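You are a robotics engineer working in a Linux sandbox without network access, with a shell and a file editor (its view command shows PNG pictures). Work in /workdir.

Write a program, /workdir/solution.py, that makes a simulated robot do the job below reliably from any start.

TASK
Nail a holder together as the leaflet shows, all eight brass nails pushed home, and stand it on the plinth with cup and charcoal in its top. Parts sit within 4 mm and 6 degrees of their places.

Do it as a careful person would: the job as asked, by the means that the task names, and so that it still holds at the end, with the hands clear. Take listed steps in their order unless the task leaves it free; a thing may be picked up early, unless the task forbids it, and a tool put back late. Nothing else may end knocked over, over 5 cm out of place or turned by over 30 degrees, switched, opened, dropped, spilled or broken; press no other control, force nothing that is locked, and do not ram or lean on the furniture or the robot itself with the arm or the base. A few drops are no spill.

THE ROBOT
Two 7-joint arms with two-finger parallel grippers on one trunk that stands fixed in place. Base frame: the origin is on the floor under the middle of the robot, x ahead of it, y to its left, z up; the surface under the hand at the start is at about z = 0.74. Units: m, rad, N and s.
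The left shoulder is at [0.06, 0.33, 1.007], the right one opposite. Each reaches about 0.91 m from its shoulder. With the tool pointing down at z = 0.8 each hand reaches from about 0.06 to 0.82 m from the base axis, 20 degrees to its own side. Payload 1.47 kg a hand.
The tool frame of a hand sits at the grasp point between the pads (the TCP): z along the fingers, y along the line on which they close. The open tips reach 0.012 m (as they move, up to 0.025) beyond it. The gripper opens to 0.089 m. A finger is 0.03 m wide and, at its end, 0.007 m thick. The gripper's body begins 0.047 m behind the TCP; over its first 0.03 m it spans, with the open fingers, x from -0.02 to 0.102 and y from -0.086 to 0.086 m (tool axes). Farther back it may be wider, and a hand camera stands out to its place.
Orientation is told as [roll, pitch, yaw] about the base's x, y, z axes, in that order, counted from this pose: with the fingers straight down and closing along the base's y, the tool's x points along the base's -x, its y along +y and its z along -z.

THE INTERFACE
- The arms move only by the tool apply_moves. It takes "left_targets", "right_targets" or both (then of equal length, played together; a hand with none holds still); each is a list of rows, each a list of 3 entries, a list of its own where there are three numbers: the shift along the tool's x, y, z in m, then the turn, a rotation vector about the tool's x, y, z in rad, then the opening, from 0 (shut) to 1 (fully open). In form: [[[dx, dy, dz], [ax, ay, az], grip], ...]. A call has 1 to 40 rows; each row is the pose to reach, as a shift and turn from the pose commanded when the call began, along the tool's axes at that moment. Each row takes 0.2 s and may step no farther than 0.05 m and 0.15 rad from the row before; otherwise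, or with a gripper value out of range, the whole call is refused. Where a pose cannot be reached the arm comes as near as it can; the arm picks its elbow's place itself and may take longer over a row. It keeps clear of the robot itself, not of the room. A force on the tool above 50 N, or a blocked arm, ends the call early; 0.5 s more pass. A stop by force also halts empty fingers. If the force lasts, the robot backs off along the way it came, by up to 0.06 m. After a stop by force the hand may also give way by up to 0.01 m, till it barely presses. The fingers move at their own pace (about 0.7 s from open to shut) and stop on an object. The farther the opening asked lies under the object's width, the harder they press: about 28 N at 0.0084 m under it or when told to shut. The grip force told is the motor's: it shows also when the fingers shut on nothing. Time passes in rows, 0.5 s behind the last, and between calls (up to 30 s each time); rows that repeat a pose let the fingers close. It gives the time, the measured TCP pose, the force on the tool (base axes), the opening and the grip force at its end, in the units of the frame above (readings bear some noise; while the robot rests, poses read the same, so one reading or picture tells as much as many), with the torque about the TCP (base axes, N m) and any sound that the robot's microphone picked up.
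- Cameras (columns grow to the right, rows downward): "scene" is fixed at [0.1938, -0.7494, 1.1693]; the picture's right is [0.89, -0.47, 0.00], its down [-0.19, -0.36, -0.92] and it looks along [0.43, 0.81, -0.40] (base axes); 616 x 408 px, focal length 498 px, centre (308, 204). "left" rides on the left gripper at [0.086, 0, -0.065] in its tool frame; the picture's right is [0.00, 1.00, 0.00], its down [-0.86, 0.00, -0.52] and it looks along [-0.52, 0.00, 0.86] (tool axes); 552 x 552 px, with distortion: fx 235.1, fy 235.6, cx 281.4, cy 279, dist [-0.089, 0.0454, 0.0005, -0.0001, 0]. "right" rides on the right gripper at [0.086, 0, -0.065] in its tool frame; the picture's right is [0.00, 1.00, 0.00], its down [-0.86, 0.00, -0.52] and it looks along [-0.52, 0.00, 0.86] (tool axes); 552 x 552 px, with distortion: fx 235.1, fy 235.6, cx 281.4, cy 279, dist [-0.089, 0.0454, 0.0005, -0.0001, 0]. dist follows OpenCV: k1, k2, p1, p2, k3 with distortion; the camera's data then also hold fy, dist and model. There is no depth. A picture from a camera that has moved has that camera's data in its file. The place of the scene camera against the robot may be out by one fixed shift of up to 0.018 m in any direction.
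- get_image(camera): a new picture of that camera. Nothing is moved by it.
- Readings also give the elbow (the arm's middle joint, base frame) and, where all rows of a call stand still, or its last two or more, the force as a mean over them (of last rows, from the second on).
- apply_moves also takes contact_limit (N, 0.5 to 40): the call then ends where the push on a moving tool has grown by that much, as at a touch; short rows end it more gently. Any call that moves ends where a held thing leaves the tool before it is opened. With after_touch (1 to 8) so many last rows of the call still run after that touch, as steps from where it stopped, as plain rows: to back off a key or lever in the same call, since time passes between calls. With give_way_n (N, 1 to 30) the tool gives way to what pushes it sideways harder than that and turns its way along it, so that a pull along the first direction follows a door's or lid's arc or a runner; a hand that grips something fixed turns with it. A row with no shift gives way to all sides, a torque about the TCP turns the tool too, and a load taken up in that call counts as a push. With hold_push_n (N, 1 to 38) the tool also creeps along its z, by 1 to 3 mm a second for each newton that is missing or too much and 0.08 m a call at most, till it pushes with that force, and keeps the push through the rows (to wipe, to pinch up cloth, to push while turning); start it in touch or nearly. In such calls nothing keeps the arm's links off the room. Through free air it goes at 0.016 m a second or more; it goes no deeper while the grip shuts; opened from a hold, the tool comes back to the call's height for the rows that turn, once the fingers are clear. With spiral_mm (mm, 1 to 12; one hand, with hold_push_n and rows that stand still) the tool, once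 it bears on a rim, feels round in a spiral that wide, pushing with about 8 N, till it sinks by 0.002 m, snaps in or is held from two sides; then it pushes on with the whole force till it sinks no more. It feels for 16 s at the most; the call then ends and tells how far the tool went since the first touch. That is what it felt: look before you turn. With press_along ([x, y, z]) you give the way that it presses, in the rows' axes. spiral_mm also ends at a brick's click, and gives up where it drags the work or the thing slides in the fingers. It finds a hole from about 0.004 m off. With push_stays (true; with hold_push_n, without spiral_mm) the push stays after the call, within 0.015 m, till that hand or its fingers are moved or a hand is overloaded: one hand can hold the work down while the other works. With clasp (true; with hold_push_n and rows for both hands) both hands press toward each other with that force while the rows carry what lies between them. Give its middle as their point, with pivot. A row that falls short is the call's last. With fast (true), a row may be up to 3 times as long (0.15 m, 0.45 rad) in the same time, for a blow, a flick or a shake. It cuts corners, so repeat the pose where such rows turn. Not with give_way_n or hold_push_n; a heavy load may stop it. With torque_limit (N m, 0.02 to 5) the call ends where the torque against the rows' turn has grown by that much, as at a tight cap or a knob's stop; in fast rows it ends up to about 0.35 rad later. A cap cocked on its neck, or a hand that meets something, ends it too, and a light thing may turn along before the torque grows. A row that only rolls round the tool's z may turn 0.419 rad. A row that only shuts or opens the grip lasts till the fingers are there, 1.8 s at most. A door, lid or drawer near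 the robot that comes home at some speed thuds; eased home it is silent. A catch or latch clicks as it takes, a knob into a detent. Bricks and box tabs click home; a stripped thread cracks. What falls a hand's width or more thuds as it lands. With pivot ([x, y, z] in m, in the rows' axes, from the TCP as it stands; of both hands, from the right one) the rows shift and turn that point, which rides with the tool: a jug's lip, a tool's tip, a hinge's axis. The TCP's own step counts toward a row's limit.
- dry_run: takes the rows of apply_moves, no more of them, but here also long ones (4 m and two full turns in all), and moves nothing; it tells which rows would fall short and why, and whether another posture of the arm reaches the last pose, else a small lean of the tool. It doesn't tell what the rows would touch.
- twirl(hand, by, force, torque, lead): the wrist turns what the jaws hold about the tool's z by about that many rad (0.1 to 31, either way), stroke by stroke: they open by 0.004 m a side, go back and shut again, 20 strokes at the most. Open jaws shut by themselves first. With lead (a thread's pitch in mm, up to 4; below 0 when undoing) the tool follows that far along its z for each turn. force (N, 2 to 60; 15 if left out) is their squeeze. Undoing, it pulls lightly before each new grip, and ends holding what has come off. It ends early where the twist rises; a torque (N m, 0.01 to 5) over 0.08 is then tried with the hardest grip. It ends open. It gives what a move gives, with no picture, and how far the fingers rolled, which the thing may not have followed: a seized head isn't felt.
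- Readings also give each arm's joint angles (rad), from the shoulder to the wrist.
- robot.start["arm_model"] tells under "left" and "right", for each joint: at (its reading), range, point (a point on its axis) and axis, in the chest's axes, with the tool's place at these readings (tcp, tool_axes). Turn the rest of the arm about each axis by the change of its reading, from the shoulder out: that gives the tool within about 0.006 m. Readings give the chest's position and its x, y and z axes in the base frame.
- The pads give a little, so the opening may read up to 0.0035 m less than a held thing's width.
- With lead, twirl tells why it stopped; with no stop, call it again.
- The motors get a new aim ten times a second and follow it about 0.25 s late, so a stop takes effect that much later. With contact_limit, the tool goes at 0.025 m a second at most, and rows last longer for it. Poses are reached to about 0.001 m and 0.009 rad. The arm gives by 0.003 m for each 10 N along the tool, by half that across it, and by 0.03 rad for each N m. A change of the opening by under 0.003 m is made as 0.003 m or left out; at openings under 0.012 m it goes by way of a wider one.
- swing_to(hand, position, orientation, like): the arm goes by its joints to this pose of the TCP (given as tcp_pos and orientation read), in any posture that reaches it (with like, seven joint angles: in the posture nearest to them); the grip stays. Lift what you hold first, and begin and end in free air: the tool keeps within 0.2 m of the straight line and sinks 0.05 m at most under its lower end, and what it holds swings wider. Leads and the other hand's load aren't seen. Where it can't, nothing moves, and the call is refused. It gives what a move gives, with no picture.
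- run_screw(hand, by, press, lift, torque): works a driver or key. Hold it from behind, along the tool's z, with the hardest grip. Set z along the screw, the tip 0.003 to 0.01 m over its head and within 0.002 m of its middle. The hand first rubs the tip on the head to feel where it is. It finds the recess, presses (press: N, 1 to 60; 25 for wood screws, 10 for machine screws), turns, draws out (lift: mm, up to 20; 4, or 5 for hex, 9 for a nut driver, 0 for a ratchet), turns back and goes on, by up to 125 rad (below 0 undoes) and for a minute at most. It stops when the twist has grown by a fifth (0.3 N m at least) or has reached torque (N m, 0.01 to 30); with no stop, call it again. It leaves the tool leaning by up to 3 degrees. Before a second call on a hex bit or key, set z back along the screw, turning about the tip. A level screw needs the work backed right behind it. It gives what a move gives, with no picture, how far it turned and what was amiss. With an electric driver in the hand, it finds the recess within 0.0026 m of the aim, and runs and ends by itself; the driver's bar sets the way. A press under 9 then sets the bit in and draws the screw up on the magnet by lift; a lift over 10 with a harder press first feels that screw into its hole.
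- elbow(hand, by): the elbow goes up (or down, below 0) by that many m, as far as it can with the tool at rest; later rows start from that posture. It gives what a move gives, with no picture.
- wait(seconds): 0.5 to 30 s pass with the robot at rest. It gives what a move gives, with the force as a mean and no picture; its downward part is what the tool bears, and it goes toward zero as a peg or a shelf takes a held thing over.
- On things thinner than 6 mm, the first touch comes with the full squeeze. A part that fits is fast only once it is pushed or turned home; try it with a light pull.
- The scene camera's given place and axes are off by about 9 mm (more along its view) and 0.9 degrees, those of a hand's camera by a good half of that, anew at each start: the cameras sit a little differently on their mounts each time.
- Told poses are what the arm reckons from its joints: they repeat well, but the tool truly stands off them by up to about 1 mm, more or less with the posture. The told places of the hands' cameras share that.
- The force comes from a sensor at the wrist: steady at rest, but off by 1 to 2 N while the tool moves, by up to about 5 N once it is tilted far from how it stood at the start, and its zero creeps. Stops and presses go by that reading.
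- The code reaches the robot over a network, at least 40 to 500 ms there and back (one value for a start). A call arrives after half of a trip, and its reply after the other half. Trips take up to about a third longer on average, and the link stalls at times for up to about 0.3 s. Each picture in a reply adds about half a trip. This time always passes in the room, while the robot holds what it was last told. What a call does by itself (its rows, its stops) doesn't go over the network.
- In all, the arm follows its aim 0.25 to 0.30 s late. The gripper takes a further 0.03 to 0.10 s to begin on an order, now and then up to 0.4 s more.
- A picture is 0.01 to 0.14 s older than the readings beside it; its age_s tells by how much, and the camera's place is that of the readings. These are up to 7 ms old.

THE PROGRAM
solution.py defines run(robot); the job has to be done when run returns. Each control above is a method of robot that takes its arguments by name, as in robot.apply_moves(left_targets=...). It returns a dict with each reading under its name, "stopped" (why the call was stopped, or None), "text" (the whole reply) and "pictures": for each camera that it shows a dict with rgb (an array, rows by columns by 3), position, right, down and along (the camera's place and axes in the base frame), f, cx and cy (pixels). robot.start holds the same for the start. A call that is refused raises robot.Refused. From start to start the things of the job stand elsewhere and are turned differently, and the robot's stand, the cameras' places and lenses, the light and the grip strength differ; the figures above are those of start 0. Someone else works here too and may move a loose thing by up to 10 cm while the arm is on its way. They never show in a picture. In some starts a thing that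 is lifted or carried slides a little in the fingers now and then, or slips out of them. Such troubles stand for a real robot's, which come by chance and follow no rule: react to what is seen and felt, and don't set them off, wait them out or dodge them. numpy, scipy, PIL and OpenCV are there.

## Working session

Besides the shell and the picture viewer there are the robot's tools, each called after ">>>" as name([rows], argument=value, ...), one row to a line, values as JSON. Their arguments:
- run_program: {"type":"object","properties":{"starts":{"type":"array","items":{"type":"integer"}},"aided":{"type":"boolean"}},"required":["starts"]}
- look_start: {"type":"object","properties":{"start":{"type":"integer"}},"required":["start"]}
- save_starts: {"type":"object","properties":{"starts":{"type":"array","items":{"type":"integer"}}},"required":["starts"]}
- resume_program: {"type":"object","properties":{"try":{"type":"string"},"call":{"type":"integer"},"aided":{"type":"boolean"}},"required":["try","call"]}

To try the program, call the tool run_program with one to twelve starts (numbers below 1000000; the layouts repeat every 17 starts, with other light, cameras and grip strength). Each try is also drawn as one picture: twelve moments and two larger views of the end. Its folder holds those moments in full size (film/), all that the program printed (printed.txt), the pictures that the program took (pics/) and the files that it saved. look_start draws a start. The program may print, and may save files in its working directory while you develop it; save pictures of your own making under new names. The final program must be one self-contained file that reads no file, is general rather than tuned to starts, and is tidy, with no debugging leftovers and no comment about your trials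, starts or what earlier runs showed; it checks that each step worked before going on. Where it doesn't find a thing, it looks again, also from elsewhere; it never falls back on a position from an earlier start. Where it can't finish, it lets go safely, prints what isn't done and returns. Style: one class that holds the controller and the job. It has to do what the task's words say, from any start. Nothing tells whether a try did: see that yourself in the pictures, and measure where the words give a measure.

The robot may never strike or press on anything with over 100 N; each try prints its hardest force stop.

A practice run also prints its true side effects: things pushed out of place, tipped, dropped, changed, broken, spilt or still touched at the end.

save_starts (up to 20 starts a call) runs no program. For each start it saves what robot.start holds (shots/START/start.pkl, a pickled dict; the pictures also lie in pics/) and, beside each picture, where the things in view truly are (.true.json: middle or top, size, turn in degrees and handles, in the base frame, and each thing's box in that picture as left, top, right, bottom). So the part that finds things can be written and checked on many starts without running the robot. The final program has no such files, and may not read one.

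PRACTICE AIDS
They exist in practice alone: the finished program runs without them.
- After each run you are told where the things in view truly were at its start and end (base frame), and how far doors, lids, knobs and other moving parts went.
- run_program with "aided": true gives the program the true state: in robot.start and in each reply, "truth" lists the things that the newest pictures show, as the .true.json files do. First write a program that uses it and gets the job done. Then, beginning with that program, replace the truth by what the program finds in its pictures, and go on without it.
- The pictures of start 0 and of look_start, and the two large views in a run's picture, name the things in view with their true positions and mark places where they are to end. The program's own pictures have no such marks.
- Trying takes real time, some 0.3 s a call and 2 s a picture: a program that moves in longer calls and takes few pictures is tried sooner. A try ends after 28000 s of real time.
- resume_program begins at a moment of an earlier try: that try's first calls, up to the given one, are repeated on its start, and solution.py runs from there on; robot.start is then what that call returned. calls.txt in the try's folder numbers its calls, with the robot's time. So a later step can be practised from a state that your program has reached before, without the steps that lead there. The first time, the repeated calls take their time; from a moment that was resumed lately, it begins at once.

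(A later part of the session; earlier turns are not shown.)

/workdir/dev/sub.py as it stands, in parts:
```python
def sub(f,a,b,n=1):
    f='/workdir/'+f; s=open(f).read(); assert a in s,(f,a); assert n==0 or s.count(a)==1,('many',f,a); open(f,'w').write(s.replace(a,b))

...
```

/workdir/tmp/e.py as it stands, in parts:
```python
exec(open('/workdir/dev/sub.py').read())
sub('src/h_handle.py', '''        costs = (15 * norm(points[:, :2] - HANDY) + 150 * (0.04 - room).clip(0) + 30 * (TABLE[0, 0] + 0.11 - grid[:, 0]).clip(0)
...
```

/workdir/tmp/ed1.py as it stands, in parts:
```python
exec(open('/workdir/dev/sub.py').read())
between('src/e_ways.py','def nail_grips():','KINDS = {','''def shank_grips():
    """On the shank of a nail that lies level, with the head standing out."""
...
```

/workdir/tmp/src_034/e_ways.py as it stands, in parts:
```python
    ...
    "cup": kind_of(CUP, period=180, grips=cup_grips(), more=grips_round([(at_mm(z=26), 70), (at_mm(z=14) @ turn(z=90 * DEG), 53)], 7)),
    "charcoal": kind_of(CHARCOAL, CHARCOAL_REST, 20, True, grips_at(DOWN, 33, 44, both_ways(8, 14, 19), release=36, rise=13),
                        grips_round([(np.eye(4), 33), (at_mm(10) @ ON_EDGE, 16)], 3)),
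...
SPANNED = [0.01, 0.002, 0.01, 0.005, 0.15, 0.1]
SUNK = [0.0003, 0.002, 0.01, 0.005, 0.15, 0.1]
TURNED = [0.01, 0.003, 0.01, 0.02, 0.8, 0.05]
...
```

```bash
cd /workdir && cat dev/ov.py dev/lib.py dev/hooks.py dev/build.py dev/x_all.py dev/L dev/G
```

```text
exec(open('/workdir/dev/lib.py').read())
# ov.py run cols size idx[:name,name][@u,v,h] ...   overlays what the program believed
def shape_of(n):
    k=KINDS.get(n.rstrip(' 0123456789')); return k.shape if k else {'jig':JIG}.get(n)
run=sorted(glob.glob('/workdir/runs/'+sys.argv[1]))[-1]; ims=[]; lab=[]
for a in sys.argv[4:]:
    win=None
    if '@' in a: a,w=a.split('@'); win=w
    i,_,names=a.partition(':'); p=pickle.load(open('%s/p%03d.pkl'%(run,int(i)),'rb')); v=view_of(p)
    T=dict(p['things']); T.update({l[0]:p['aim'][h]@l[1] for h,l in p['load'].items() if l})
    items=[(shape_of(n),q) for n,q in T.items() if names and any(n.startswith(x) for x in names.split(',')) and shape_of(n)]
    if win and win[0] in 'lr':
        c=carry(p['aim'][LEFT if win[0]=='l' else RIGHT],[0,0,0.028]); win=[*project(v,c),float(win[1:])*MM/norm(c-v.camera[:3,3])*v.focal[0]]
    elif win: win=list(map(float,win.split(',')))
    ims.append(overlay(v,items,int(sys.argv[3]),window=win,gamma=float(os.environ.get('G',0.8)))); lab.append(i+' '+p['cam'][0]+' '+p['name'])
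sheet(ims,int(sys.argv[2]),labels=lab)
import glob,pickle,sys,time,os
for f in sorted(glob.glob('/workdir/src/[a-z]_*.py')): pass
exec(''.join(open(f).read() for f in sorted(glob.glob('/workdir/src/[a-z]_*.py'))))
np.set_printoptions(suppress=True,linewidth=200)
def load(run): return [pickle.load(open(f,'rb')) for f in sorted(glob.glob(run+'/p[0-9]*.pkl'))]
def overlay(view,items,S=600,pad=15,gamma=0.7,others=(),window=None,spacing=2*MM):
    uv=[]; sol=sum((solids_at(s,p) for s,p in items),[])+list(others)
    for s,p in items:
        sm=edge_samples(s,spacing); i=visible_edges(view,sm,p,sol); uv.append(project(view,carry(p,sm.points[i])))
    uv=np.vstack(uv) if uv else np.zeros((0,2))
    if window is not None: c=np.array(window[:2]); h=window[2]
    elif len(uv): c=(uv.min(0)+uv.max(0))/2; h=(uv.max(0)-uv.min(0)).max()/2+pad
    else: c=np.array([276,276]); h=276
    k=S/(2*h); im=cv2.warpAffine((255*(view.rgb[:,:,::-1]/255.)**gamma).astype(np.uint8),np.array([[k,0,-(c[0]-h)*k],[0,k,-(c[1]-h)*k]]),(S,S),flags=cv2.INTER_CUBIC)
    for q in (uv-c+h)*k: cv2.circle(im,(int(q[0]*8),int(q[1]*8)),7,(255,255,0),-1,cv2.LINE_AA,3)
    return im
def sheet(ims,cols,name='tmp/m.png',labels=None):
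    ims=[np.ascontiguousarray(i) for i in ims]
    if labels is not None:
        for i,l in zip(ims,labels): cv2.putText(i,str(l),(4,16),0,0.5,(0,255,255),1,cv2.LINE_AA)
    H=max(i.shape[0] for i in ims); W=max(i.shape[1] for i in ims)
    ims=[cv2.copyMakeBorder(i,0,H-i.shape[0],0,W-i.shape[1],0) for i in ims]
    while len(ims)%cols: ims.append(np.zeros_like(ims[0]))
    cv2.imwrite('/workdir/'+name,np.vstack([np.hstack(ims[i:i+cols]) for i in range(0,len(ims),cols)]))
def shapefit(make,par,pose,views,spread,mount=None,reaches=(5,4,3,2,2,1.5,1.5),perview=False,others=(),pspread=3.0):
    names=list(par); p0=np.array([par[n] for n in names],float); n=len(names)
    base=make(**par); sm=edge_samples(base,2*MM); E=base.edges[sm.edge]
    sp=np.r_[spread,[pspread*MM]*n,[0.005]*3+[0.01]*3 if mount is not None else [1e-7]*6,([0.0003]*3+[0.001]*3)*len(views) if perview else []]
    x=np.zeros(len(sp)); cams=[v.camera.copy() for v in views]; cache={}
    def shp(x):
        key=x[6:6+n].tobytes()
        if key not in cache: cache[key]=make(**dict(zip(names,p0+x[6:6+n]/MM)))
        return cache[key]
    def pts(x):
        C=shp(x).corners; return carry(pose@nudge(x),C[E[:,0]]*(1-sm.part)+C[E[:,1]]*sm.part)
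    def cam(x,k): return cams[k]@nudge(x[6+n:12+n])@(nudge(x[12+n+6*k:]) if perview else np.eye(4))
    for reach in reaches:
        P=pts(x); T=pose@nudge(x); obs=[]; sm.points=carry(inverse(T),P)
        for k,v in enumerate(views):
            v.camera=cam(x,k); i=visible_edges(v,sm,T,solids_at(shp(x),T)+list(others))
            if len(i): obs.append((k,i)+find_edges(v,P[i],sm.along[i]@T[:3,:3].T,reach))
        def mis(x):
            P=pts(x); return np.concatenate([dot(project(views[k],P[i],cam(x,k))-f,a) for k,i,f,a,w in obs])
        w=np.concatenate([o[4] for o in obs]); x=solve(mis,w,sp,reach*0.6,x); r=mis(x)
    print('n',len(r),'score',(w*np.exp(-r*r)).mean().round(3),'med',np.median(abs(r[w>0.5])).round(3))
    for k,v in enumerate(views): v.camera=cam(x,k)
    out={k:round(float(v),2) for k,v in zip(names,p0+x[6:6+n]/MM)}; T=pose@nudge(x)
    print(out,(T[:3,3]/MM).round(1),(rotvec(T)/DEG).round(2)); 
    if mount is not None: print('mount',(x[6+n:12+n]*1000).round(2))
    return out,T
MOUNT = shift(0.0868, 0.0007, -0.0643) @ turn(y=-31.1 * DEG) @ turn(z=90 * DEG)
def survey_run(s): return sorted(glob.glob('/workdir/runs/00[567]_start%d'%s))[-1]
def all_truth(P):
    out=[]
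    for p in P:
        for t in p['truth'] or []:
            if not any(t['name']==u['name'] and norm(np.array(t['centre'])-u['centre'])<0.004 for u in out): out.append(t)
    return out
def view_of(p,corr=None,margin=None):
    v=make_view(p,inverse(p['tool'])@told_camera(p),inverse(told_camera(p))@p['camera'] if corr is None else corr,p['width'],(margin or 2.5)*MM); v.hand=p['cam']
    if 'widths' in p: o=OTHER[v.hand]; v.partner=solids_of([hand_at(p['aim'][o],p['widths'][o])])
    return v
def survey(s):
    P=load(survey_run(s)); C=pickle.load(open('/workdir/tmp/cal.pkl','rb'))[s]
    return [view_of(p,C[p['cam']][1]) for p in P],C[LEFT][0],all_truth(P)
def true_things(T,J):
    o=[('jig',JIG,J)]
    for t in T:
        c=t['centre']; B=shift(c[0],c[1],0.74); y=t.get('yaw',0)*DEG; n=t['name']
        if n=='small plinth': o.append(('plinth',PLINTH,B@turn(z=y)))
        if n=='tin cup': o.append(('cup',CUP,B@turn(z=y)))
        if n=='charcoal tablet': o.append(('charcoal',CHARCOAL,B))
        if n=='nail block': o.append(('nail block',NAIL_BLOCK,B@turn(z=y+np.pi/2)))
        if n=='slotted block': o.append(('slotted',SLOTTED_BLOCK,B@turn(z=y)))
        if n=='panel rest': o.append(('rack',RACK,B@turn(z=y+np.pi/2)))
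        if n=='leaflet': o.append(('leaflet',LEAFLET,B@turn(z=y+np.pi/2)@shift(-0.0975)))
        if n=='drilled side panel': o.append(('side',SIDE_PANEL,B@turn(z=y+np.pi)@SIDE_REST))
        if n=='drilled keyhole panel': o.append(('face',FACE_PANEL,B@turn(z=y+np.pi)@FACE_REST))
    return o
def known_solids(s,V,J,T):
    O=true_things(T,J)
    if not any(o[0]=='leaflet' for o in O):
        c=J[:2,3]; p=search(V,LEAFLET,shift(z=0.74),c+(0.05,-0.15),c+(0.25,0.15),np.arange(-10,11,2)*DEG,1,5*MM)[0][1]
        O.append(('leaflet',LEAFLET,fit_pose(V,LEAFLET,p,[0.01,0.01,0.001,0.002,0.002,0.1],solids_at(JIG,J))[0]))
    return O,sum((solids_at(o[1],o[2]) for o in O),[])
class _Fake:
    def __init__(s,n): s.start=pickle.load(open('/workdir/shots/%d/start.pkl'%n,'rb'))
def offline_job(s):
    self=Job(_Fake(s)); O=pickle.load(open('/workdir/tmp/O%d.pkl'%s,'rb')); n={}
    SH={'jig':JIG,'plinth':PLINTH,'cup':CUP,'charcoal':CHARCOAL,'nail block':NAIL_BLOCK,'slotted':SLOTTED_BLOCK,'rack':RACK,'leaflet':LEAFLET,'side':SIDE_PANEL,'face':FACE_PANEL}
    for k,p in O:
        n[k]=n.get(k,0)+1
        self.note({'side':'side panel %d'%n[k],'face':'keyhole panel %d'%n[k],'slotted':'slotted block'}.get(k,k),SH[k],p@CHARCOAL_REST if k=='charcoal' else p)
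    self.note('borders',BORDERS,self.things['jig'].pose)
    for i,p in enumerate(pickle.load(open('/workdir/tmp/N%d.pkl'%s,'rb'))): self.note('nail %d'%(i+1),NAIL,p)
    return self
Job.log=lambda *a:None
def eul(p): return '%s %s'%((p[:3,3]/MM).round(),(Rotation.from_matrix((p@DOWN)[:3,:3]).as_euler('xyz')/DEG).round())
def restored(path):
    import io
    d = {k: v for k, v in globals().items() if isinstance(v, SimpleNamespace) and k.isupper()}
    for k, v in KINDS.items():
        d['kind ' + k] = v
        for i, g in enumerate(v.all_grips): d['grip %s %d' % (k, i)] = g
    class U(pickle.Unpickler):
        def persistent_load(s, k): return d[k]
    self = Job.__new__(Job); vars(self).update(U(open(path,'rb')).load()); return self


import warnings; warnings.simplefilter('ignore')
import pickle as _pk, time as _time, sys, traceback as _tb
np.set_printoptions(suppress=True, linewidth=250)
_LOG = open('log.txt', 'w'); _T0 = _time.time(); _N = [0]
def _fmt(a):
    if isinstance(a, np.ndarray):
        if a.shape == (4, 4): return '<%s %s>' % (_fmt((a[:3, 3] / MM).round(1)), _fmt((Rotation.from_matrix(a[:3, :3]).as_euler('xyz') / DEG).round(1)))
        return '[' + ' '.join('%g' % round(float(x), 4) for x in a.ravel()) + ']'
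    if isinstance(a, (float, np.floating)): return '%g' % round(float(a), 4)
    return str(a)
def _log(self, *a):
    _LOG.write('#%d %.0fs ' % (getattr(self.robot, 'n', 0), self.readings['clock']) + ' '.join(_fmt(x) for x in a) + '\n'); _LOG.flush()
def _trace(self, tag, hand):
    r = self.readings; m = self.measured(hand)
    extra = [l for l in r['text'].splitlines() if not l.startswith(('left_', 'right_', 'clock', 'chest', 'left joints', 'right joints'))]
    self.log('  .', tag, hand[0], m @ DOWN, 'e', ((m[:3, 3] - self.aim[hand][:3, 3]) / MM).round(1), 'F', self.force(hand), 'w', round(self.width(hand) / MM, 1), r[hand + '_finger_force'], *(['q', self.joints(hand).round(1)] if tag == 'swing' else []), *[e.replace('the force on the tool changed by as much as was asked; the commanded pose now lies on the row\'s line, as far along as the tool got', 'CONTACT') for e in extra])
def _keep(self, hand, picture, view):
    p = dict(picture); p.update(cam=hand, name=sys._getframe(2).f_code.co_name + '<' + sys._getframe(3).f_code.co_name, camera=view.camera, tool=view.tool, width=view.width, truth=self.robot.truth, call=self.robot.n, aim=dict(self.aim), widths={h: self.width(h) for h in OTHER},
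             things={k: v.pose for k, v in self.things.items()}, load={h: (l.name, l.pose) if l else None for h, l in self.load.items()})
    _pk.dump(p, open('p%03d.pkl' % _N[0], 'wb')); view.n = _N[0]; self.log('  . pic', _N[0], hand[0], p['name']); _N[0] += 1
Job.log, Job.trace, Job.keep = _log, _trace, _keep
class _Spy:
    def __init__(s, robot): s.r = robot; s.start = robot.start; s.Refused = robot.Refused; s.n = 0; s.truth = None
    def __getattr__(s, name):
        def call(**k):
            out = getattr(s.r, name)(**k)
            s.n += 1
            if name == 'get_image': s.truth = out.get('truth')
            return out
        return call
import io as _io, base64 as _b64
def _named():
    d = {k: v for k, v in globals().items() if isinstance(v, SimpleNamespace) and k.isupper()}
    for k, v in KINDS.items():
        d['kind ' + k] = v
        for i, g in enumerate(v.all_grips): d['grip %s %d' % (k, i)] = g
    return d
def _save(self, label):
    ids = {id(v): k for k, v in _named().items()}
    class P(_pk.Pickler):
        def persistent_id(s, o): return ids.get(id(o))
    with open('state%04d.pkl' % self.robot.n, 'wb') as f: P(f).dump({k: v for k, v in vars(self).items() if k != 'robot'})
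    self.log('=== STATE', self.robot.n, label)
def _restore(self, text, n):
    names = _named()
    class U(_pk.Unpickler):
        def persistent_load(s, k): return names[k]
    vars(self).update(U(_io.BytesIO(_b64.b64decode(text))).load()); self.robot.n = n
Job.save = _save
def _job(robot):
    if '_STATE' not in globals(): return Job(_Spy(robot))
    self = Job.__new__(Job); self.robot = _Spy(robot); _restore(self, *_STATE); return self
import glob,sys,base64
src=''.join(open(f).read() for f in sorted(glob.glob('/workdir/src/[a-z]_*.py')))
if len(sys.argv)>1 and sys.argv[1]=='final':
    src=''.join(l for l in src.splitlines(True) if not l.rstrip().endswith('#dev'))
else:
    src+=open('/workdir/dev/hooks.py').read()
    for f in sys.argv[1:]:
        if f.endswith('.pkl'): src+='_STATE = (%r, %d)\n'%(base64.b64encode(open(f,'rb').read()).decode(),int(f[-8:-4]))
        else: src+=open(f).read()
open('/workdir/solution.py','w').write(src); compile(src,'solution.py','exec'); print('built',len(src.splitlines()))
import symtable,builtins
_src=open('/workdir/solution.py').read(); _top=symtable.symtable(_src,'s','exec'); _g={s.get_name() for s in _top.get_symbols() if s.is_assigned() or s.is_imported() or s.is_namespace()}; _used=set()
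def _walk(t):
    for s in t.get_symbols():
        if s.is_global() and s.is_referenced():
            _used.add(s.get_name())
            if s.get_name() not in _g and not hasattr(builtins,s.get_name()) and s.get_name()!='_STATE': print('UNDEFINED',s.get_name(),'in',t.get_name())
    for c in t.get_children(): _walk(c)
_walk(_top); print('unused:',sorted(n for n in _g-_used if not n.startswith('_') and n!='run'))
import re as _re
_defs=set(_re.findall(r'^    def (\w+)',_src,_re.M))|set(_re.findall(r'self\.(\w+)(?:, self\.\w+)* (?:=|in range)',_src))|set(_re.findall(r', self\.(\w+) =',_src))|{'log','trace','keep','save','done'}
print('unknown attrs:',sorted(set(_re.findall(r'self\.(\w+)',_src))-_defs))
def run(robot):
    self=_job(robot)
    try: self.work()
    except Exception: print(_tb.format_exc()[-700:])
    print('real',round(_time.time()-_T0),'cpu',round(_time.process_time()))
#!/bin/bash
awk -v a=$2 -v b=$3 '{n=substr($1,2)+0; if(n>=a&&n<=b)print}' /workdir/runs/$1/log.txt | sed 's/it found no way there; nothing moved//; s/   \. / /' | sed "s/the force on the tool changed by as much as was asked/CONTACT/; s/; the commanded pose.*//" | cut -c1-${4:-210}
#!/bin/bash
# summary lines: G run from to width
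awk -v a=${2:-0} -v b=${3:-9999} '{n=substr($1,2)+0} n>=a && n<=b' /workdir/runs/$1/log.txt | grep -v "  \. \|STATE" | sed 's/ by \[/ by[/; s/\([0-9]\.[0-9][0-9]\)[0-9]*/\1/g' | cut -c1-${4:-150}
```

```bash
cd /workdir && dev/L 035_start152 780 798 230; python3 dev/ov.py 035_start152 3 450 98:cup,charcoal 99:cup 100:cup 101:cup 102:cup
```

```text
#780 1589s move r <[464.4 -73.8 826.2] [-0.1 0.2 115]> e [-0.1 -0.4 -0] F [-0.5 0.1 0.2] w 32.8 26
#781 1592s swing r <[565.9 -318.9 981.3] [0 -1.8 97.4]> e [0.3 0.2 0.1] F [-0.3 0.2 0] w 32.8 25.1 q [0 0.1 0 1.9 0 1.2 1.4]
#782 1594s swing r <[571.7 -370.4 977.3] [0.1 -0.2 79.3]> e [0.7 0.6 -0.3] F [-0.3 0.4 0.1] w 32.8 25.2 q [-0 0.1 -0.1 1.8 0 1.2 1.7]
#783 1596s move r <[570.8 -370.7 953] [0.1 -0.2 79.4]> e [-0.2 0.3 0.4] F [-0.1 0 0.3] w 32.8 25.3
#784 1596s pic 98 r place<persist
#784 1596s refit charcoal 0.8135 <[570.7 -370.6 929.2] [0.1 0.9 74]> by [-0.3374 0.1162 -0.5835] [0.0233 1.0925 5.4366]
#784 1596s refit cup 0.8687 <[572.4 -370.3 862.6] [-0.3 -0 -100.5]> by [1.6233 1.05 -0.0562] [0.0013 -0.0029 0.0357]
#785 1598s move r <[572.9 -371 947.5] [0.3 -1 85]> e [0.3 -0.3 0.6] F [-0.1 0 0.5] w 32.8 25.5
#786 1602s move r <[572.8 -370.9 912.2] [0.4 -1 85]> e [0.2 -0.2 0.3] F [-0.3 -0.3 0.2] w 32.8 25.4
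#787 1604s move r <[572.9 -370.9 912.6] [0.3 -1 85]> e [0.3 -0.2 0.4] F [-0.1 -0.2 0.3] w 32.8 25.7
#788 1605s move r <[572.9 -370.9 912.5] [0.3 -1 85]> e [0.3 -0.2 0.3] F [-0.2 -0.1 0.4] w 36 0.1
#789 1608s move r <[572.5 -371.2 972.4] [0.3 -1 85]> e [-0.1 -0.5 0.2] F [-0.4 -0.2 -0.3] w 36 0
#790 1610s move r <[572.4 -371.1 972.9] [0.4 -1 85]> e [-0.2 -0.4 0.7] F [-0.5 -0.1 0.4] w 88.4 0
#791 1610s pic 99 r place<persist
#791 1610s refit cup 0.373 <[573 -369.2 862.5] [-0.4 -0 -99.7]> by [0.6382 1.0953 -0.1448] [0 0.0947 0.8045]
#791 1610s sits charcoal 0.3286 <[0.3 0.1 0.2] [-0 0 -0]>
#791 1610s refit charcoal 0.4258 <[568.3 -377.3 886.7] [3.7 -6.2 77.6]> by [-4.1633 -7.2861 11.4321] [6.8222 2.1713 -1.6527]
#792 1614s swing r <[605.1 -363.6 1002.2] [-0.1 -0.1 166.5]> e [0.4 -0.2 0.4] F [-0.5 0 0.3] w 88.4 0 q [-0.1 0.2 0.1 1.6 -0 1.3 0.2]
#793 1614s pic 100 r look<looks_at
#794 1617s swing r <[496.6 -297.4 994.9] [-9.1 8.1 132.8]> e [-0.3 0.6 -0.2] F [-0.1 0.1 0.6] w 88.4 0 q [0.1 -0.3 0 2.3 -0 0.9 0.9]
#795 1617s pic 101 r look<looks_at
#796 1621s swing r <[494.2 -434.8 995.5] [9 7.9 -141.7]> e [-0.3 -0.2 0.3] F [-0.3 0.1 0.6] w 88.4 0.1 q [-0.2 -0.2 -0.1 2.3 -0 0.9 -0.9]
#797 1621s pic 102 r look<looks_at
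#797 1621s refit cup 0.3592 <[565.5 -382 862.2] [-0.2 -0.1 -99.9]> by [-6.8479 -11.7533 -0.4352] [-0.1029 -0.0145 0.6146]
#797 1621s sits charcoal 0.3164 <[0.3 -0.8 0.4] [0 0 -0]>
#797 1621s refit charcoal 0.4262 <[568.3 -370.8 895.5] [1.7 2.2 78.8]> by [-5.0092 -0.6793 20.0239] [-1.8174 1.7543 -0.6548]
#797 1621s refit charcoal 0.3957 <[568.7 -370.6 894.8] [-2.2 -0.1 83]> by [-4.5658 -0.4827 19.3119] [-0.2464 -2.4931 3.5384]
#797 1621s TROUBLE the charcoal isn't where it was 
#797 1621s === STATE 797 trouble
#798 1628s swing l <[420.1 299.6 959.6] [0.1 0.1 -134.9]> e [0.1 -0.4 -0.4] F [-0.5 0.7 0.5] w 0 22.7 q [0.1 -0.4 -0 2.4 -0 1.1 0.9]
```

View /workdir/tmp/m.png

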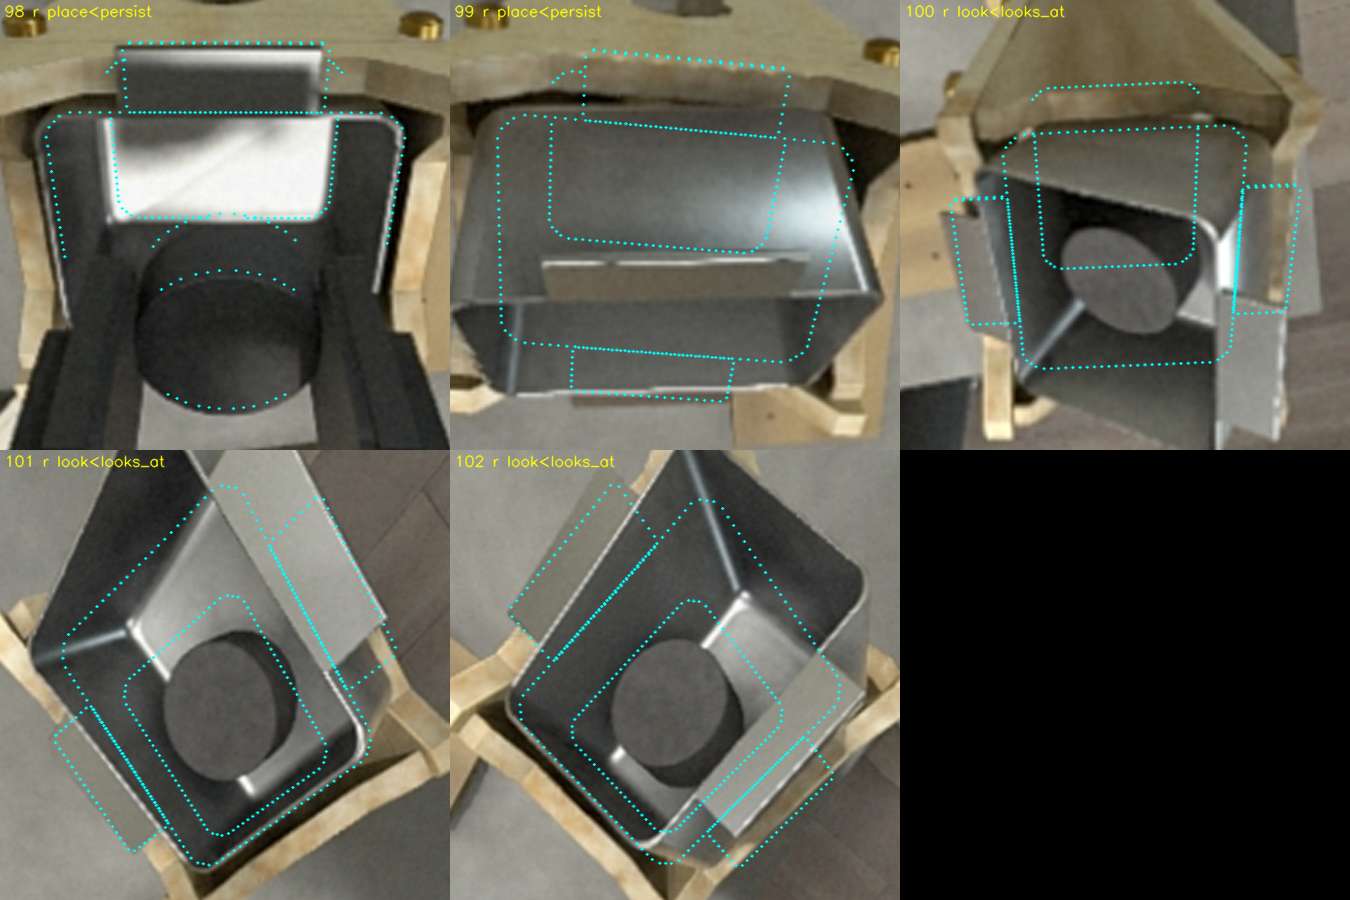

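```bash
cd /workdir && cat dev/tr.py; python3 dev/tr.py 035_start152 cup 96 97 98 99 100 101 102 103 104 105 106 107 108 109 110 115; python3 dev/tr.py 035_start152 charcoal 98 99 100 101 102 103 104 105 106 107 108 109 110 115; sed -n 783,793p runs/035_start152/calls.txt | cut -c1-200; dev/L 035_start152 798 815 200
```

```text
import pickle,sys
run=sys.argv[1]; key=sys.argv[2]
for i in sys.argv[3:]:
    p=pickle.load(open('/workdir/runs/%s/p%03d.pkl'%(run,int(i)),'rb'))
    print(i,[{k:v for k,v in t.items() if k not in('box','name','handles')} for t in p['truth'] or [] if key in t['name']])
96 [{'centre': [0.572, -0.372, 0.884], 'size': [0.084, 0.072, 0.04], 'yaw': 79.0, 'tilt': 0, 'foot_top_z': [0.864, 0.904]}]
97 [{'centre': [0.572, -0.372, 0.884], 'size': [0.084, 0.072, 0.04], 'yaw': 79.0, 'tilt': 0, 'foot_top_z': [0.864, 0.904]}]
98 [{'centre': [0.572, -0.372, 0.884], 'size': [0.084, 0.072, 0.04], 'yaw': 79.0, 'tilt': 0, 'foot_top_z': [0.864, 0.904]}]
99 [{'centre': [0.574, -0.374, 0.91], 'size': [0.084, 0.072, 0.04], 'yaw': 81.0, 'tilt': 32, 'foot_top_z': [0.869, 0.952]}]
100 [{'centre': [0.574, -0.374, 0.91], 'size': [0.084, 0.072, 0.04], 'yaw': 81.0, 'tilt': 32, 'foot_top_z': [0.869, 0.952]}]
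101 [{'centre': [0.574, -0.374, 0.91], 'size': [0.084, 0.072, 0.04], 'yaw': 81.0, 'tilt': 32, 'foot_top_z': [0.869, 0.952]}]
102 [{'centre': [0.574, -0.374, 0.91], 'size': [0.084, 0.072, 0.04], 'yaw': 81.0, 'tilt': 32, 'foot_top_z': [0.869, 0.952]}]
103 [{'centre': [0.574, -0.374, 0.91], 'size': [0.084, 0.072, 0.04], 'yaw': 81.0, 'tilt': 32, 'foot_top_z': [0.869, 0.952]}]
104 [{'centre': [0.574, -0.374, 0.91], 'size': [0.084, 0.072, 0.04], 'yaw': 81.0, 'tilt': 32, 'foot_top_z': [0.869, 0.952]}]
105 [{'centre': [0.574, -0.374, 0.91], 'size': [0.084, 0.072, 0.04], 'yaw': 81.0, 'tilt': 32, 'foot_top_z': [0.869, 0.952]}]
106 [{'centre': [0.574, -0.374, 0.91], 'size': [0.084, 0.072, 0.04], 'yaw': 81.0, 'tilt': 32, 'foot_top_z': [0.869, 0.952]}]
107 [{'centre': [0.574, -0.37, 0.884], 'size': [0.084, 0.072, 0.04], 'yaw': 80.0, 'tilt': 0, 'foot_top_z': [0.864, 0.904]}]
108 [{'centre': [0.574, -0.37, 0.884], 'size': [0.084, 0.072, 0.04], 'yaw': 80.0, 'tilt': 0, 'foot_top_z': [0.864, 0.904]}]
109 [{'centre': [0.574, -0.37, 0.884], 'size': [0.084, 0.072, 0.04], 'yaw': 80.0, 'tilt': 0, 'foot_top_z': [0.864, 0.904]}]
110 [{'centre': [0.574, -0.37, 0.884], 'size': [0.084, 0.072, 0.04], 'yaw': 80.0, 'tilt': 0, 'foot_top_z': [0.864, 0.904]}]
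98 [{'centre': [0.571, -0.372, 0.93], 'size': [0.033, 0.033, 0.016], 'yaw': -68.0, 'tilt': 0, 'foot_top_z': [0.922, 0.938]}]
99 [{'centre': [0.568, -0.372, 0.9], 'size': [0.033, 0.033, 0.016], 'yaw': -88.0, 'tilt': 32, 'foot_top_z': [0.884, 0.915]}]
100 [{'centre': [0.568, -0.372, 0.9], 'size': [0.033, 0.033, 0.016], 'yaw': -88.0, 'tilt': 32, 'foot_top_z': [0.884, 0.915]}]
101 [{'centre': [0.568, -0.372, 0.9], 'size': [0.033, 0.033, 0.016], 'yaw': -88.0, 'tilt': 32, 'foot_top_z': [0.884, 0.915]}]
102 [{'centre': [0.568, -0.372, 0.9], 'size': [0.033, 0.033, 0.016], 'yaw': -88.0, 'tilt': 32, 'foot_top_z': [0.884, 0.915]}]
103 [{'centre': [0.568, -0.372, 0.9], 'size': [0.033, 0.033, 0.016], 'yaw': -88.0, 'tilt': 32, 'foot_top_z': [0.884, 0.915]}]
104 [{'centre': [0.568, -0.372, 0.9], 'size': [0.033, 0.033, 0.016], 'yaw': -88.0, 'tilt': 32, 'foot_top_z': [0.884, 0.915]}]
105 [{'centre': [0.568, -0.372, 0.9], 'size': [0.033, 0.033, 0.016], 'yaw': -88.0, 'tilt': 32, 'foot_top_z': [0.884, 0.915]}]
106 [{'centre': [0.568, -0.372, 0.9], 'size': [0.033, 0.033, 0.016], 'yaw': -88.0, 'tilt': 32, 'foot_top_z': [0.884, 0.915]}]
107 [{'centre': [0.573, -0.363, 0.876], 'size': [0.033, 0.033, 0.016], 'yaw': -99.0, 'tilt': 0, 'foot_top_z': [0.868, 0.884]}]
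108 [{'centre': [0.573, -0.363, 0.876], 'size': [0.033, 0.033, 0.016], 'yaw': -99.0, 'tilt': 0, 'foot_top_z': [0.868, 0.884]}]
109 [{'centre': [0.573, -0.363, 0.876], 'size': [0.033, 0.033, 0.016], 'yaw': -99.0, 'tilt': 0, 'foot_top_z': [0.868, 0.884]}]
110 [{'centre': [0.573, -0.363, 0.876], 'size': [0.033, 0.033, 0.016], 'yaw': -99.0, 'tilt': 0, 'foot_top_z': [0.868, 0.884]}]
783 1596.0 s apply_moves
784 1596.4 s get_image
785 1598.5 s apply_moves
786 1602.5 s apply_moves
787 1603.6 s apply_moves
788 1604.9 s apply_moves
789 1608.2 s apply_moves
790 1609.8 s apply_moves
791 1610.2 s get_image
792 1614.0 s swing_to
793 1614.3 s get_image
#798 1628s swing l <[420.1 299.6 959.6] [0.1 0.1 -134.9]> e [0.1 -0.4 -0.4] F [-0.5 0.7 0.5] w 0 22.7 q [0.1 -0.4 -0 2.4 -0 1.1 0.9]
#799 1632s swing r <[662.6 -336 982.5] [-0.2 -0 97.8]> e [0.4 0.1 0.2] F [-0.2 -0.4 0.3] w 88.4 0.1 q [0 0.5 -0.1 1.4 0 1.3 1.4]
#800 1632s pic 103 r look<looks_at
#801 1635s swing r <[595.2 -255.7 958.9] [0 0.2 161.9]> e [0.4 -0.1 0.5] F [-0.2 0 0.6] w 88.4 0 q [0.1 0.2 0 1.8 -0 1.1 0.5]
#802 1635s pic 104 r look<looks_at
#803 1637s swing r <[454.7 -302.7 929.4] [-9.2 7.8 131.9]> e [-0.1 -0.3 0.7] F [-0.2 0 0.6] w 88.4 0.1 q [0 -0.3 0 2.6 0 0.7 0.9]
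#804 1637s pic 105 r look<looks_at
#805 1639s swing r <[463.4 -383.1 977.7] [-9.4 7.7 121.3]> e [0.2 -0.6 0.2] F [-0.5 0 0.2] w 88.4 0 q [-0.1 -0.4 -0 2.4 -0 0.9 0.9]
#806 1639s pic 106 r look<looks_at
#807 1644s swing r <[600.4 -441.3 944.8] [-0.2 -0.1 -124.4]> e [0.2 -0.2 0.3] F [-0.4 0.1 0.4] w 88.4 0 q [-0.3 0.3 0.1 1.7 -0 1.1 -1.2]
#808 1645s move r <[600.2 -441.1 934.8] [-0.1 -0.1 -124.4]> e [-0 0 0.3] F [-0.1 0 1] w 88.4 0
#809 1645s pic 107 r look<looks_at
#809 1645s found charcoal 0.5395 <[614.3 -388.3 770.1] [101 31.1 87.1]> [0.16 0.17 0.29 0.17 0.31 0.29 0.27 0.02 0.18 0.19 0.18 0.2 0 0 0 0 0 0 0 0 0 0 0 0 0 0 0 0 0 0 0 0.54 0.33 0.47 0.34 0.52 0.23 
#809 1645s push? 29.6488 <[-0.8 -41.5 9.5] [36.9 -24.2 61.9]> [26.4627 27.0444 0] -0.0182
#809 1645s push? 14.4779 <[10.1 -45.3 10.4] [-18.3 -39.7 141.3]> [12.6724 55.7108 0] -0.0183
#809 1645s push? 22.5901 <[16.3 -46.4 8.9] [-38.3 -18.1 -178.2]> [-0.1577 44.6965 0] -0.017
#809 1645s push? 22.5964 <[36.3 -13 11] [-16.8 -31 146.7]> [-11.0252 2.1686 0] 0.0001
#809 1645s push? 23.0174 <[39.5 2.6 10.7] [-14.7 -17.8 -148.9]> [-13.0542 -1.635 0] -0.0019
#809 1645s push? 20.7678 <[24.3 28.6 10.5] [22.1 -17.2 129.6]> [-2.9125 -44.9272 0] 0.0179
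#809 1645s push? 21.5121 <[22 31.7 7.8] [39.8 -10.8 151.3]> [0.3547 -36.8715 0] 0.0179
#809 1645s push? 72.4928 <[-0.5 20.6 10] [16.8 42.9 84.1]> [42.844 -5.4992 0] 0.0146
#810 1676s move r <[600 -441 944.7] [-0.1 -0.1 -124.4]> e [-0.2 0.1 0.2] F [-0.3 0 0.4] w 88.4 0
#811 1679s swing r <[625.8 -453.9 942.4] [-18.4 -20.5 162.7]> e [0.5 -0.1 0.4] F [-0.1 -0.5 1.1] w 88.4 0 q [-0.5 0.8 0.2 1 0.2 1.7 0.1]
#812 1681s swing r <[635 -458.8 809.3] [-18 -39.8 141.3]> e [-0.5 -0.3 -0.4] F [-0.1 -0.6 0.6] w 88.4 0 q [-0.5 1.2 0.2 0.7 0.3 1.8 0.4]
#813 1681s pic 108 r push<set_aside
#813 1681s refit charcoal 0.342 <[614.1 -388 770.8] [101.1 31.2 86.6]> by [-0.1563 0.228 0.6389] [-0.0423 0.1028 -0.5001]
#813 1681s TROUBLE the charcoal isn't where it was 
#813 1681s === STATE 813 trouble
#814 1684s swing r <[666.4 -414.1 966.6] [-4.8 -6.7 138.9]> e [-0.3 0.3 -0.1] F [-0.2 -0.4 0.5] w 88.4 0.1 q [-0.2 0.6 0 1.3 0.1 1.4 0.5]
#815 1686s swing r <[609.3 -350.5 969.5] [-12.3 20.6 145.7]> e [-0.2 0.6 0.5] F [-0.4 -0.3 0.7] w 88.4 0 q [0.1 0 -0.1 2.2 -0 0.5 0.5]Traceback (most recent call last):
  File "/workdir/dev/tr.py", line 4, in <module>
    p=pickle.load(open('/workdir/runs/%s/p%03d.pkl'%(run,int(i)),'rb'))
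                  ~~~~^^^^^^^^^^^^^^^^^^^^^^^^^^^^^^^^^^^^^^^^^^^^^^^^
FileNotFoundError: [Errno 2] No such file or directory: '/workdir/runs/035_start152/p115.pkl'
Traceback (most recent call last):
  File "/workdir/dev/tr.py", line 4, in <module>
    p=pickle.load(open('/workdir/runs/%s/p%03d.pkl'%(run,int(i)),'rb'))
                  ~~~~^^^^^^^^^^^^^^^^^^^^^^^^^^^^^^^^^^^^^^^^^^^^^^^^
FileNotFoundError: [Errno 2] No such file or directory: '/workdir/runs/035_start152/p115.pkl'
```

```bash
cd /workdir && cp -r src tmp/src_035 && python3 - <<'E'
exec(open('/workdir/dev/sub.py').read())
sub('src/e_ways.py','release=36, rise=13','release=38, rise=18')
sub('src/e_ways.py','SUNK = [0.0003, 0.002, 0.01, 0.005, 0.15, 0.1]','SUNK = [0.0003, 0.002, 0.01, 0.005, 0.15, 0.02]')
E
python3 dev/build.py final; awk 'length>130' solution.py | wc -l; awk 'length>120' solution.py | wc -l; cat src/e_nail.py src/e_fallen.py
```

```text
built 2229
unused: []
unknown attrs: []
66
149


# Nails in pictures.

def yellowness(tone):
    return (tone[..., 1] - tone[..., 2]) / (tone[..., 1] + 0.3)


def surface(grid, solids):
    """The points of a grid, let down onto the table or onto the solids."""
    points = at_height(grid, TABLE_TOP)
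    for planes in solids:
        roofs = planes[planes[:, 2] > 0.01]
        tops = np.dstack([grid, ((-grid @ roofs[:, :2].T - roofs[:, 3]) / roofs[:, 2]).min(-1)])
        higher = (gap_to(tops, [planes]) < 0.1 * MM) & (tops[..., 2] > points[..., 2])
        points[higher] = tops[higher]
    return points


def brass_spots(views, solids, low, high):
    """Places where the pictures agree on something small and yellow, the plainest first."""
    points = surface(ground_grid(low, high, 1.5 * MM), [planes for planes in solids if planes[:, 2].max() > 0.99]) + (0, 0, HEAD_RADIUS)
    maps, spots = [], []
    for view in views:
        yellow = cv2.morphologyEx(cv2.GaussianBlur(yellowness(view.tone), (0, 0), 0.8), cv2.MORPH_TOPHAT, np.ones((17, 17)))
        maps.append(cv2.dilate(yellow, np.ones((3, 3))))
        plan = cv2.GaussianBlur(sample(yellow * view.free, project(view, points)), (0, 0), 1.5)
        peaks = points[(plan > 0.05) & (plan == cv2.dilate(plan, np.ones((13, 13)))) & (norm(points - view.camera[:3, 3]) < 0.45)]
        spots.append(peaks[in_sight(view, peaks, solids)])
    spots = np.vstack(spots)
    if not len(spots):
        return []
    weights = np.array([in_sight(view, spots, solids) / (1 + (norm(spots - view.camera[:3, 3]) / 0.35) ** 6) for view in views])
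    values = np.array([sample(yellow, project(view, spots)) for view, yellow in zip(views, maps)])
    plain = ((weights * np.sqrt(values)).sum(0) / (weights.sum(0) + 0.1)) ** 2
    found = []
    for i in np.argsort(-plain):
        if plain[i] > 0.03 and all(norm(spots[i] - spot) > 12 * MM for _, spot in found):
            found.append((plain[i], spots[i]))
    return found


def brass_at(view, point):
    """Whether a view is much yellower at a point than round it."""
    yellow = yellowness(view.tone)
    return np.median(sample(yellow, project(view, point + AROUND / 8))) > np.median(sample(yellow, project(view, point + AROUND))) + 0.05


def patch_of(view, points, radius, solids=()):
    """The rays and colours of the pixels that look at the space round some points, past the hands and clear of the solids."""
    eye, centre = view.camera[:3, 3], points.mean(0)
    distance = norm(centre - eye)
    if unit(centre - eye) @ view.camera[:3, 2] < 0.55:
        return None
    half = int(2 * (radius + norm(points - centre).max()) / distance * view.focal[0]) + 2
    pixels = (ground_grid((-half, -half), (half, half), 1) + project(view, centre).round()).reshape(-1, 2).astype(int)
    pixels = pixels[((pixels >= 0) & (pixels < view.free.shape[::-1])).all(1)]
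    if len(pixels) < 100:
        return None
    rays = rays_of(view, pixels)
    depths = rays @ (points - eye).T
    misses = dot(points - eye, points - eye) - depths ** 2
    ends = eye + rays * np.take_along_axis(depths, misses.argmin(1)[:, None], 1)
    keep = misses.min(1) < radius ** 2
    keep[keep] = ~(hidden(eye, ends[keep], view.partner + solids_at(hand_shape(view.width), view.tool))
                   | hidden(eye, (ends + radius * rays)[keep], solids))
    if keep.sum() < 100:
        return None
    colours = view.tone[pixels[keep, 1], pixels[keep, 0]]
    return SimpleNamespace(eye=eye, rays=rays[keep], blur=0.4 * distance / view.focal[0], yellow=yellowness(colours),
                           colours=orth(colours - colours.mean(0), 1e-4))


def nail_cover(patch, pose, blur):
    """How much of each pixel a nail covers, scaled to mean 0 and length 1."""
    balls = carry(pose, NAIL_BALLS[:, :3]) - patch.eye
    outside = (np.sqrt(np.maximum(dot(balls, balls) - (patch.rays @ balls.T) ** 2, 0)) - NAIL_BALLS[:, 3]).min(1)
    cover = -np.tanh(outside / (2 * np.hypot(patch.blur, blur)))
    return unit(cover - cover.mean())


def likeness(patches, pose, blur=0.0):
    """How well a nail at the pose goes with pixels that are yellow and of a colour of their own, up to 1."""
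    def match(patch):
        cover = nail_cover(patch, pose, blur)
        return np.sqrt(max(cover @ unit(patch.yellow - patch.yellow.mean()), 0) * norm(cover @ patch.colours))

    return np.average([match(patch) for patch in patches], weights=[len(patch.rays) for patch in patches])


def fit_nail(patches, guesses, spread, frame=None):
    """Lays a nail on the patches, from the best of the guesses. Gives its pose and its likeness."""
    patches = [patch for patch in patches if patch]
    if not patches:
        return guesses[0], 0.0
    pose, change = max(guesses, key=lambda guess: likeness(patches, guess, 0.6 * MM)), np.zeros(6)

    def misfit(c):
        covers = [nail_cover(p, nudged(pose, c, frame), blur) for p in patches]
        return np.concatenate([(cover - p.colours @ (cover @ p.colours)) * len(cover) ** 0.5 for p, cover in zip(patches, covers)])

    for blur in np.array([1, 1, 0.6, 0.6, 0.3, 0.3, 0, 0, 0, 0]) * MM:
        change = solve(misfit, 0.1, np.maximum(spread, 1e-7), 10, change)
    pose = nudged(pose, change, frame)
    return pose, likeness(patches, pose)


def patches_at(views, spot, solids):
    """The sharpest patches round a spot, without the things that stand up beside it."""
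    ground = (0, 0, -1, spot[2] - HEAD_RADIUS + 3 * MM)
    screens = [np.vstack([planes, ground]) for planes in grown(solids, 2 * MM) if gap_to(spot[None] - (0, 0, 6 * MM), [planes])[0] > 0]
    patches = [patch_of(view, spot[None], 26 * MM, screens) for view in views if in_sight(view, spot[None], solids)[0]]
    return sorted(filter(None, patches), key=lambda patch: patch.blur)[:4]


def resting_nail(views, spot, solids, rests):
    """The pose and the likeness of a nail that rests at a spot in about one of the given ways."""
    guesses = shift(*spot) @ rests
    room = gap_to(each(guesses, NAIL_POINT), solids)
    return fit_nail(patches_at(views, spot, solids), guesses[room >= min(room.max(), -2 * MM)], [0.01, 0.01, 0, 0, 0, 0.5])


def small_and_yellow(view):
    """A view in which only what is small and yellow stands out."""
    yellow = cv2.morphologyEx(yellowness(view.tone), cv2.MORPH_TOPHAT, cv2.getStructuringElement(cv2.MORPH_ELLIPSE, (19, 19)))
    return SimpleNamespace(**{**vars(view), "tone": 0.7 - yellow[..., None] * (0, 0, 1)})


def fallen_nail(views, spot, solids, chance):
    """The same for a nail that may also stand on its head or lean on something. What is pale counts for less."""
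    def any_way(position, count):
        return [placed(turn_between([0, 0, 1], direction), position) for direction in unit(chance.normal(size=(count, 3)))]

    views, free = [small_and_yellow(view) for view in views], [0.01] * 3 + [0.7] * 3
    patches = patches_at(views, spot + (0, 0, 6 * MM), solids)
    fits = [resting_nail(views, spot, solids, rests) for rests in (LYING_NAILS, UPRIGHT_NAILS)]
    starts = [[pose] for pose, _ in fits] + [[any_way(position, 1)[0] for position in chance.normal(spot, 5 * MM, (400, 3))]]
    first, _ = max((fit_nail(patches, guesses, free) for guesses in starts), key=lambda fit: fit[1])
    for guesses in ([first], any_way(first[:3, 3], 400)):
        pose, like = fit_nail(patches, guesses, free)
        shank = carry(pose, np.linspace(0.4 * NAIL_POINT, NAIL_POINT, 5))
        fits.append((pose, (like - 0.07) * (abs(min(gap_to(shank, solids).min(), shank[:, 2].min() - TABLE_TOP)) < 5 * MM)))
    pose, like = max(fits, key=lambda fit: fit[1])
    yellow = max([patch.yellow[np.argsort(nail_cover(patch, pose, 0))[-60:]].mean() for patch in patches], default=0)
    return pose, like * min(yellow / 0.2, 1)


def hole_in(view, mouth):
    """Where a view shows a hole on the surface of a mouth's pose, and how dark it is."""
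    grid = at_height(ground_grid((-8 * MM, -8 * MM), (8 * MM, 8 * MM), 0.1 * MM), 0)
    light = sample(view.tone, project(view, carry(mouth, grid)))[..., :2].mean(-1)
    dark = cv2.morphologyEx(light, cv2.MORPH_BLACKHAT, cv2.getStructuringElement(cv2.MORPH_ELLIPSE, (47, 47)))
    dark = np.where(norm(grid) < 2.5 * MM, cv2.GaussianBlur(dark, (0, 0), 7), 0)
    return carry(mouth, grid.reshape(-1, 3)[dark.argmax()]), dark.max() / light.max()


# Fallen things in pictures. They may lie in any way, so their edges are first found in space.

def edge_planes(view, items):
    """For each pixel, the normal of the plane through the eye and the edge there, at most 1 long. Known edges are left out."""
    gx, gy = cv2.Sobel(view.tone, -1, 1, 0) / 8, cv2.Sobel(view.tone, -1, 0, 1) / 8
    xx, yy, xy = (cv2.GaussianBlur(dot(a, b), (0, 0), 0.8) for a, b in ((gx, gx), (gy, gy), (gx, gy)))
    angle = np.arctan2(2 * xy, xx - yy) / 2
    strength = view.free * np.hypot(xx - yy, 2 * xy) / (cv2.dilate(xx + yy, np.ones((5, 5))) + 0.001)
    for item in items:
        samples = edge_samples(item.shape, max(item.size / 300, MM))
        for pixel in project(view, carry(item.pose, samples.points[visible_edges(view, samples, item.pose, solids_of(items))])):
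            cv2.circle(strength, pixel.round().astype(int).tolist(), 2, 0, -1)
    pixels = ground_grid((0, 0), angle.shape[::-1], 1)
    normals = unit(np.cross(rays_of(view, pixels), rays_of(view, pixels + np.dstack([-np.sin(angle), np.cos(angle)]))))
    return (normals.reshape(angle.shape + (3,)) * np.sqrt(strength)[..., None]).astype(np.float32)


def edge_cloud(views, planes, items, low, high):
    """Points in free air at which the views agree on an edge, and the directions of these edges."""
    cloud = []
    for z in TABLE_TOP + np.arange(4, 190, 3) * MM:
        points = at_height(ground_grid(low, high, 2 * MM), z)
        normals = np.stack([sample(image, project(view, points)) / (1 + (norm(points - view.camera[:3, 3])[..., None] / 0.4) ** 8)
                            for view, image in zip(views, planes)], 2)
        votes = dot(normals, normals).sum(2)
        points, normals, votes = points[votes > 1.5], normals[votes > 1.5], votes[votes > 1.5]
        spread, axes = np.linalg.eigh(normals.transpose(0, 2, 1) @ normals)
        cloud.append(np.c_[points, axes[:, :, 0], votes - 100 * spread[:, 0]][gaps(points, items) > 3 * MM])
    cloud = np.vstack(cloud)
    cloud = cloud[np.argsort(-cloud[:, 6])[:2000]]
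    return cloud[:, :3], cloud[:, 3:6]


def air_at(points, items):
    """How far points are from the things, below 0 inside them. The stands have slots and count as hollow."""
    return np.minimum(gaps(points, [item for item in items if item.name not in STANDS]), gaps(points, items).clip(0))


def poses_from(rotations, positions):
    poses = np.tile(np.eye(4), (len(positions), 1, 1))
    poses[:, :3, :3], poses[:, :3, 3] = rotations, positions
    return poses


def frames_on(points, directions, count, chance):
    """Poses on edges chosen by chance, with x along the edge."""
    pick = chance.integers(len(points), size=count)
    x = directions[pick] * chance.choice((-1, 1), (count, 1))
    y = unit(np.cross(x, chance.normal(size=(count, 3))))
    return poses_from(np.stack([x, y, np.cross(x, y)], 2), points[pick])


def search_fallen(views, shape, items, low, high, chance):
    """The likeliest poses of a shape that lies in any way among the known things, between two corners."""
    planes = [edge_planes(view, items) for view in views]
    maps = [distance_transform_edt(norm(image) < 0.75, return_indices=True) for image in planes]
    maps = [np.dstack([unit(image)[tuple(index)] * view.free[..., None], distance]).astype(np.float32)
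            for view, image, (distance, index) in zip(views, planes, maps)]
    cloud, samples = edge_cloud(views, planes, items, low, high), edge_samples(shape)
    if not len(cloud[0]):
        return []
    few, cell = np.linspace(0, len(samples.points) - 1, 90).astype(int), 5 * MM
    grid = np.array([at_height(ground_grid(low, high, cell), TABLE_TOP + z) for z in np.arange(-0.03, 0.2, cell)])
    air = air_at(grid, items)

    def merits(poses, blur):
        turned, total, weights = poses[:, :3, :3].transpose(0, 2, 1), 0, 0.5
        points, along = samples.points[few] @ turned + poses[:, None, :3, 3], samples.along[few] @ turned
        for view, image in zip(views, maps):
            edge, toward = sample(image, project(view, points)), view.camera[:3, 3] - poses[:, :3, 3]
            facing = (samples.faces[few] @ (turned @ toward[..., None])[..., 0].T).max(1).T > 0
            miss = (edge[..., 3] / blur) ** 2 + (dot(edge[..., :3], along) / (0.1 + 0.02 * blur)) ** 2
            weight = norm(edge[..., :3]) / (1 + (norm(toward)[:, None] / 0.35) ** 8)
            total, weights = total + (weight * facing * np.exp(-miss)).mean(1), weights + weight.mean(1)
        lowest = map_coordinates(air, (points - grid[0, 0, 0]).T[::-1] / cell, order=1, mode="nearest").min(0)
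        return total / weights / (1 + (lowest / MM / (blur + 3)) ** 4)

    def best_of(poses, merit, count):
        rivals = ((cdist(poses[:, :3, 3], poses[:, :3, 3]) < 15 * MM) & (merit > merit[:, None])).sum(1)
        return poses[np.argsort(-merit * 0.95 ** rivals)[:count]]

    batches = (frames_on(*cloud, 4000, chance) @ np.linalg.inv(frames_on(samples.points, samples.along, 4000, chance)) for _ in range(20))
    kept = np.vstack([poses[np.argsort(-merits(poses, 7))[:60]] for poses in batches])
    kept = best_of(kept, merits(kept, 7), 360)
    for blur in (7, 6, 5, 5, 4, 4, 3, 3, 2.5, 2.5, 2, 2):
        steps = (chance.normal(0, blur * MM / 2, (len(kept), 30, 6)) * np.linspace(0, 1.4, 30)[:, None]).reshape(-1, 6)
        turns = Rotation.from_rotvec(1.5 * steps[:, 3:] / norm(shape.corners).mean()).as_matrix()
        poses = np.repeat(kept, 30, 0) @ poses_from(turns, steps[:, :3])
        merit = merits(poses, blur).reshape(-1, 30)
        kept = best_of(poses[30 * np.arange(len(kept)) + merit.argmax(1)], merit.max(1), int(0.8 * len(kept)))
    return list(kept)


def weighed_fit(views, shape, pose, spread, items, trust):
    """A fitted pose and its merit, which is low if the shape is mostly hidden, floats or sticks in something."""
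    around, samples = solids_of(items), edge_samples(shape, 5 * MM)
    pose, agreement, _ = fit_pose(views, shape, pose, spread, around, (4, 3, 2, 1.5))
    lowest = air_at(carry(pose, np.vstack([shape.corners, samples.points, core_of(shape)])), items).min()
    twin = any(item.shape is shape and norm(item.pose[:3, 3] - pose[:3, 3]) < 5 * MM for item in items)
    share = edges_shown(views, shape, pose, around) / max(edges_shown(views, shape, pose, []), 7.5 * MM * len(samples.points))
    return pose, 0 if twin else trust * agreement * share ** 0.3 / (1 + (lowest / (6 * MM)) ** 4)
```

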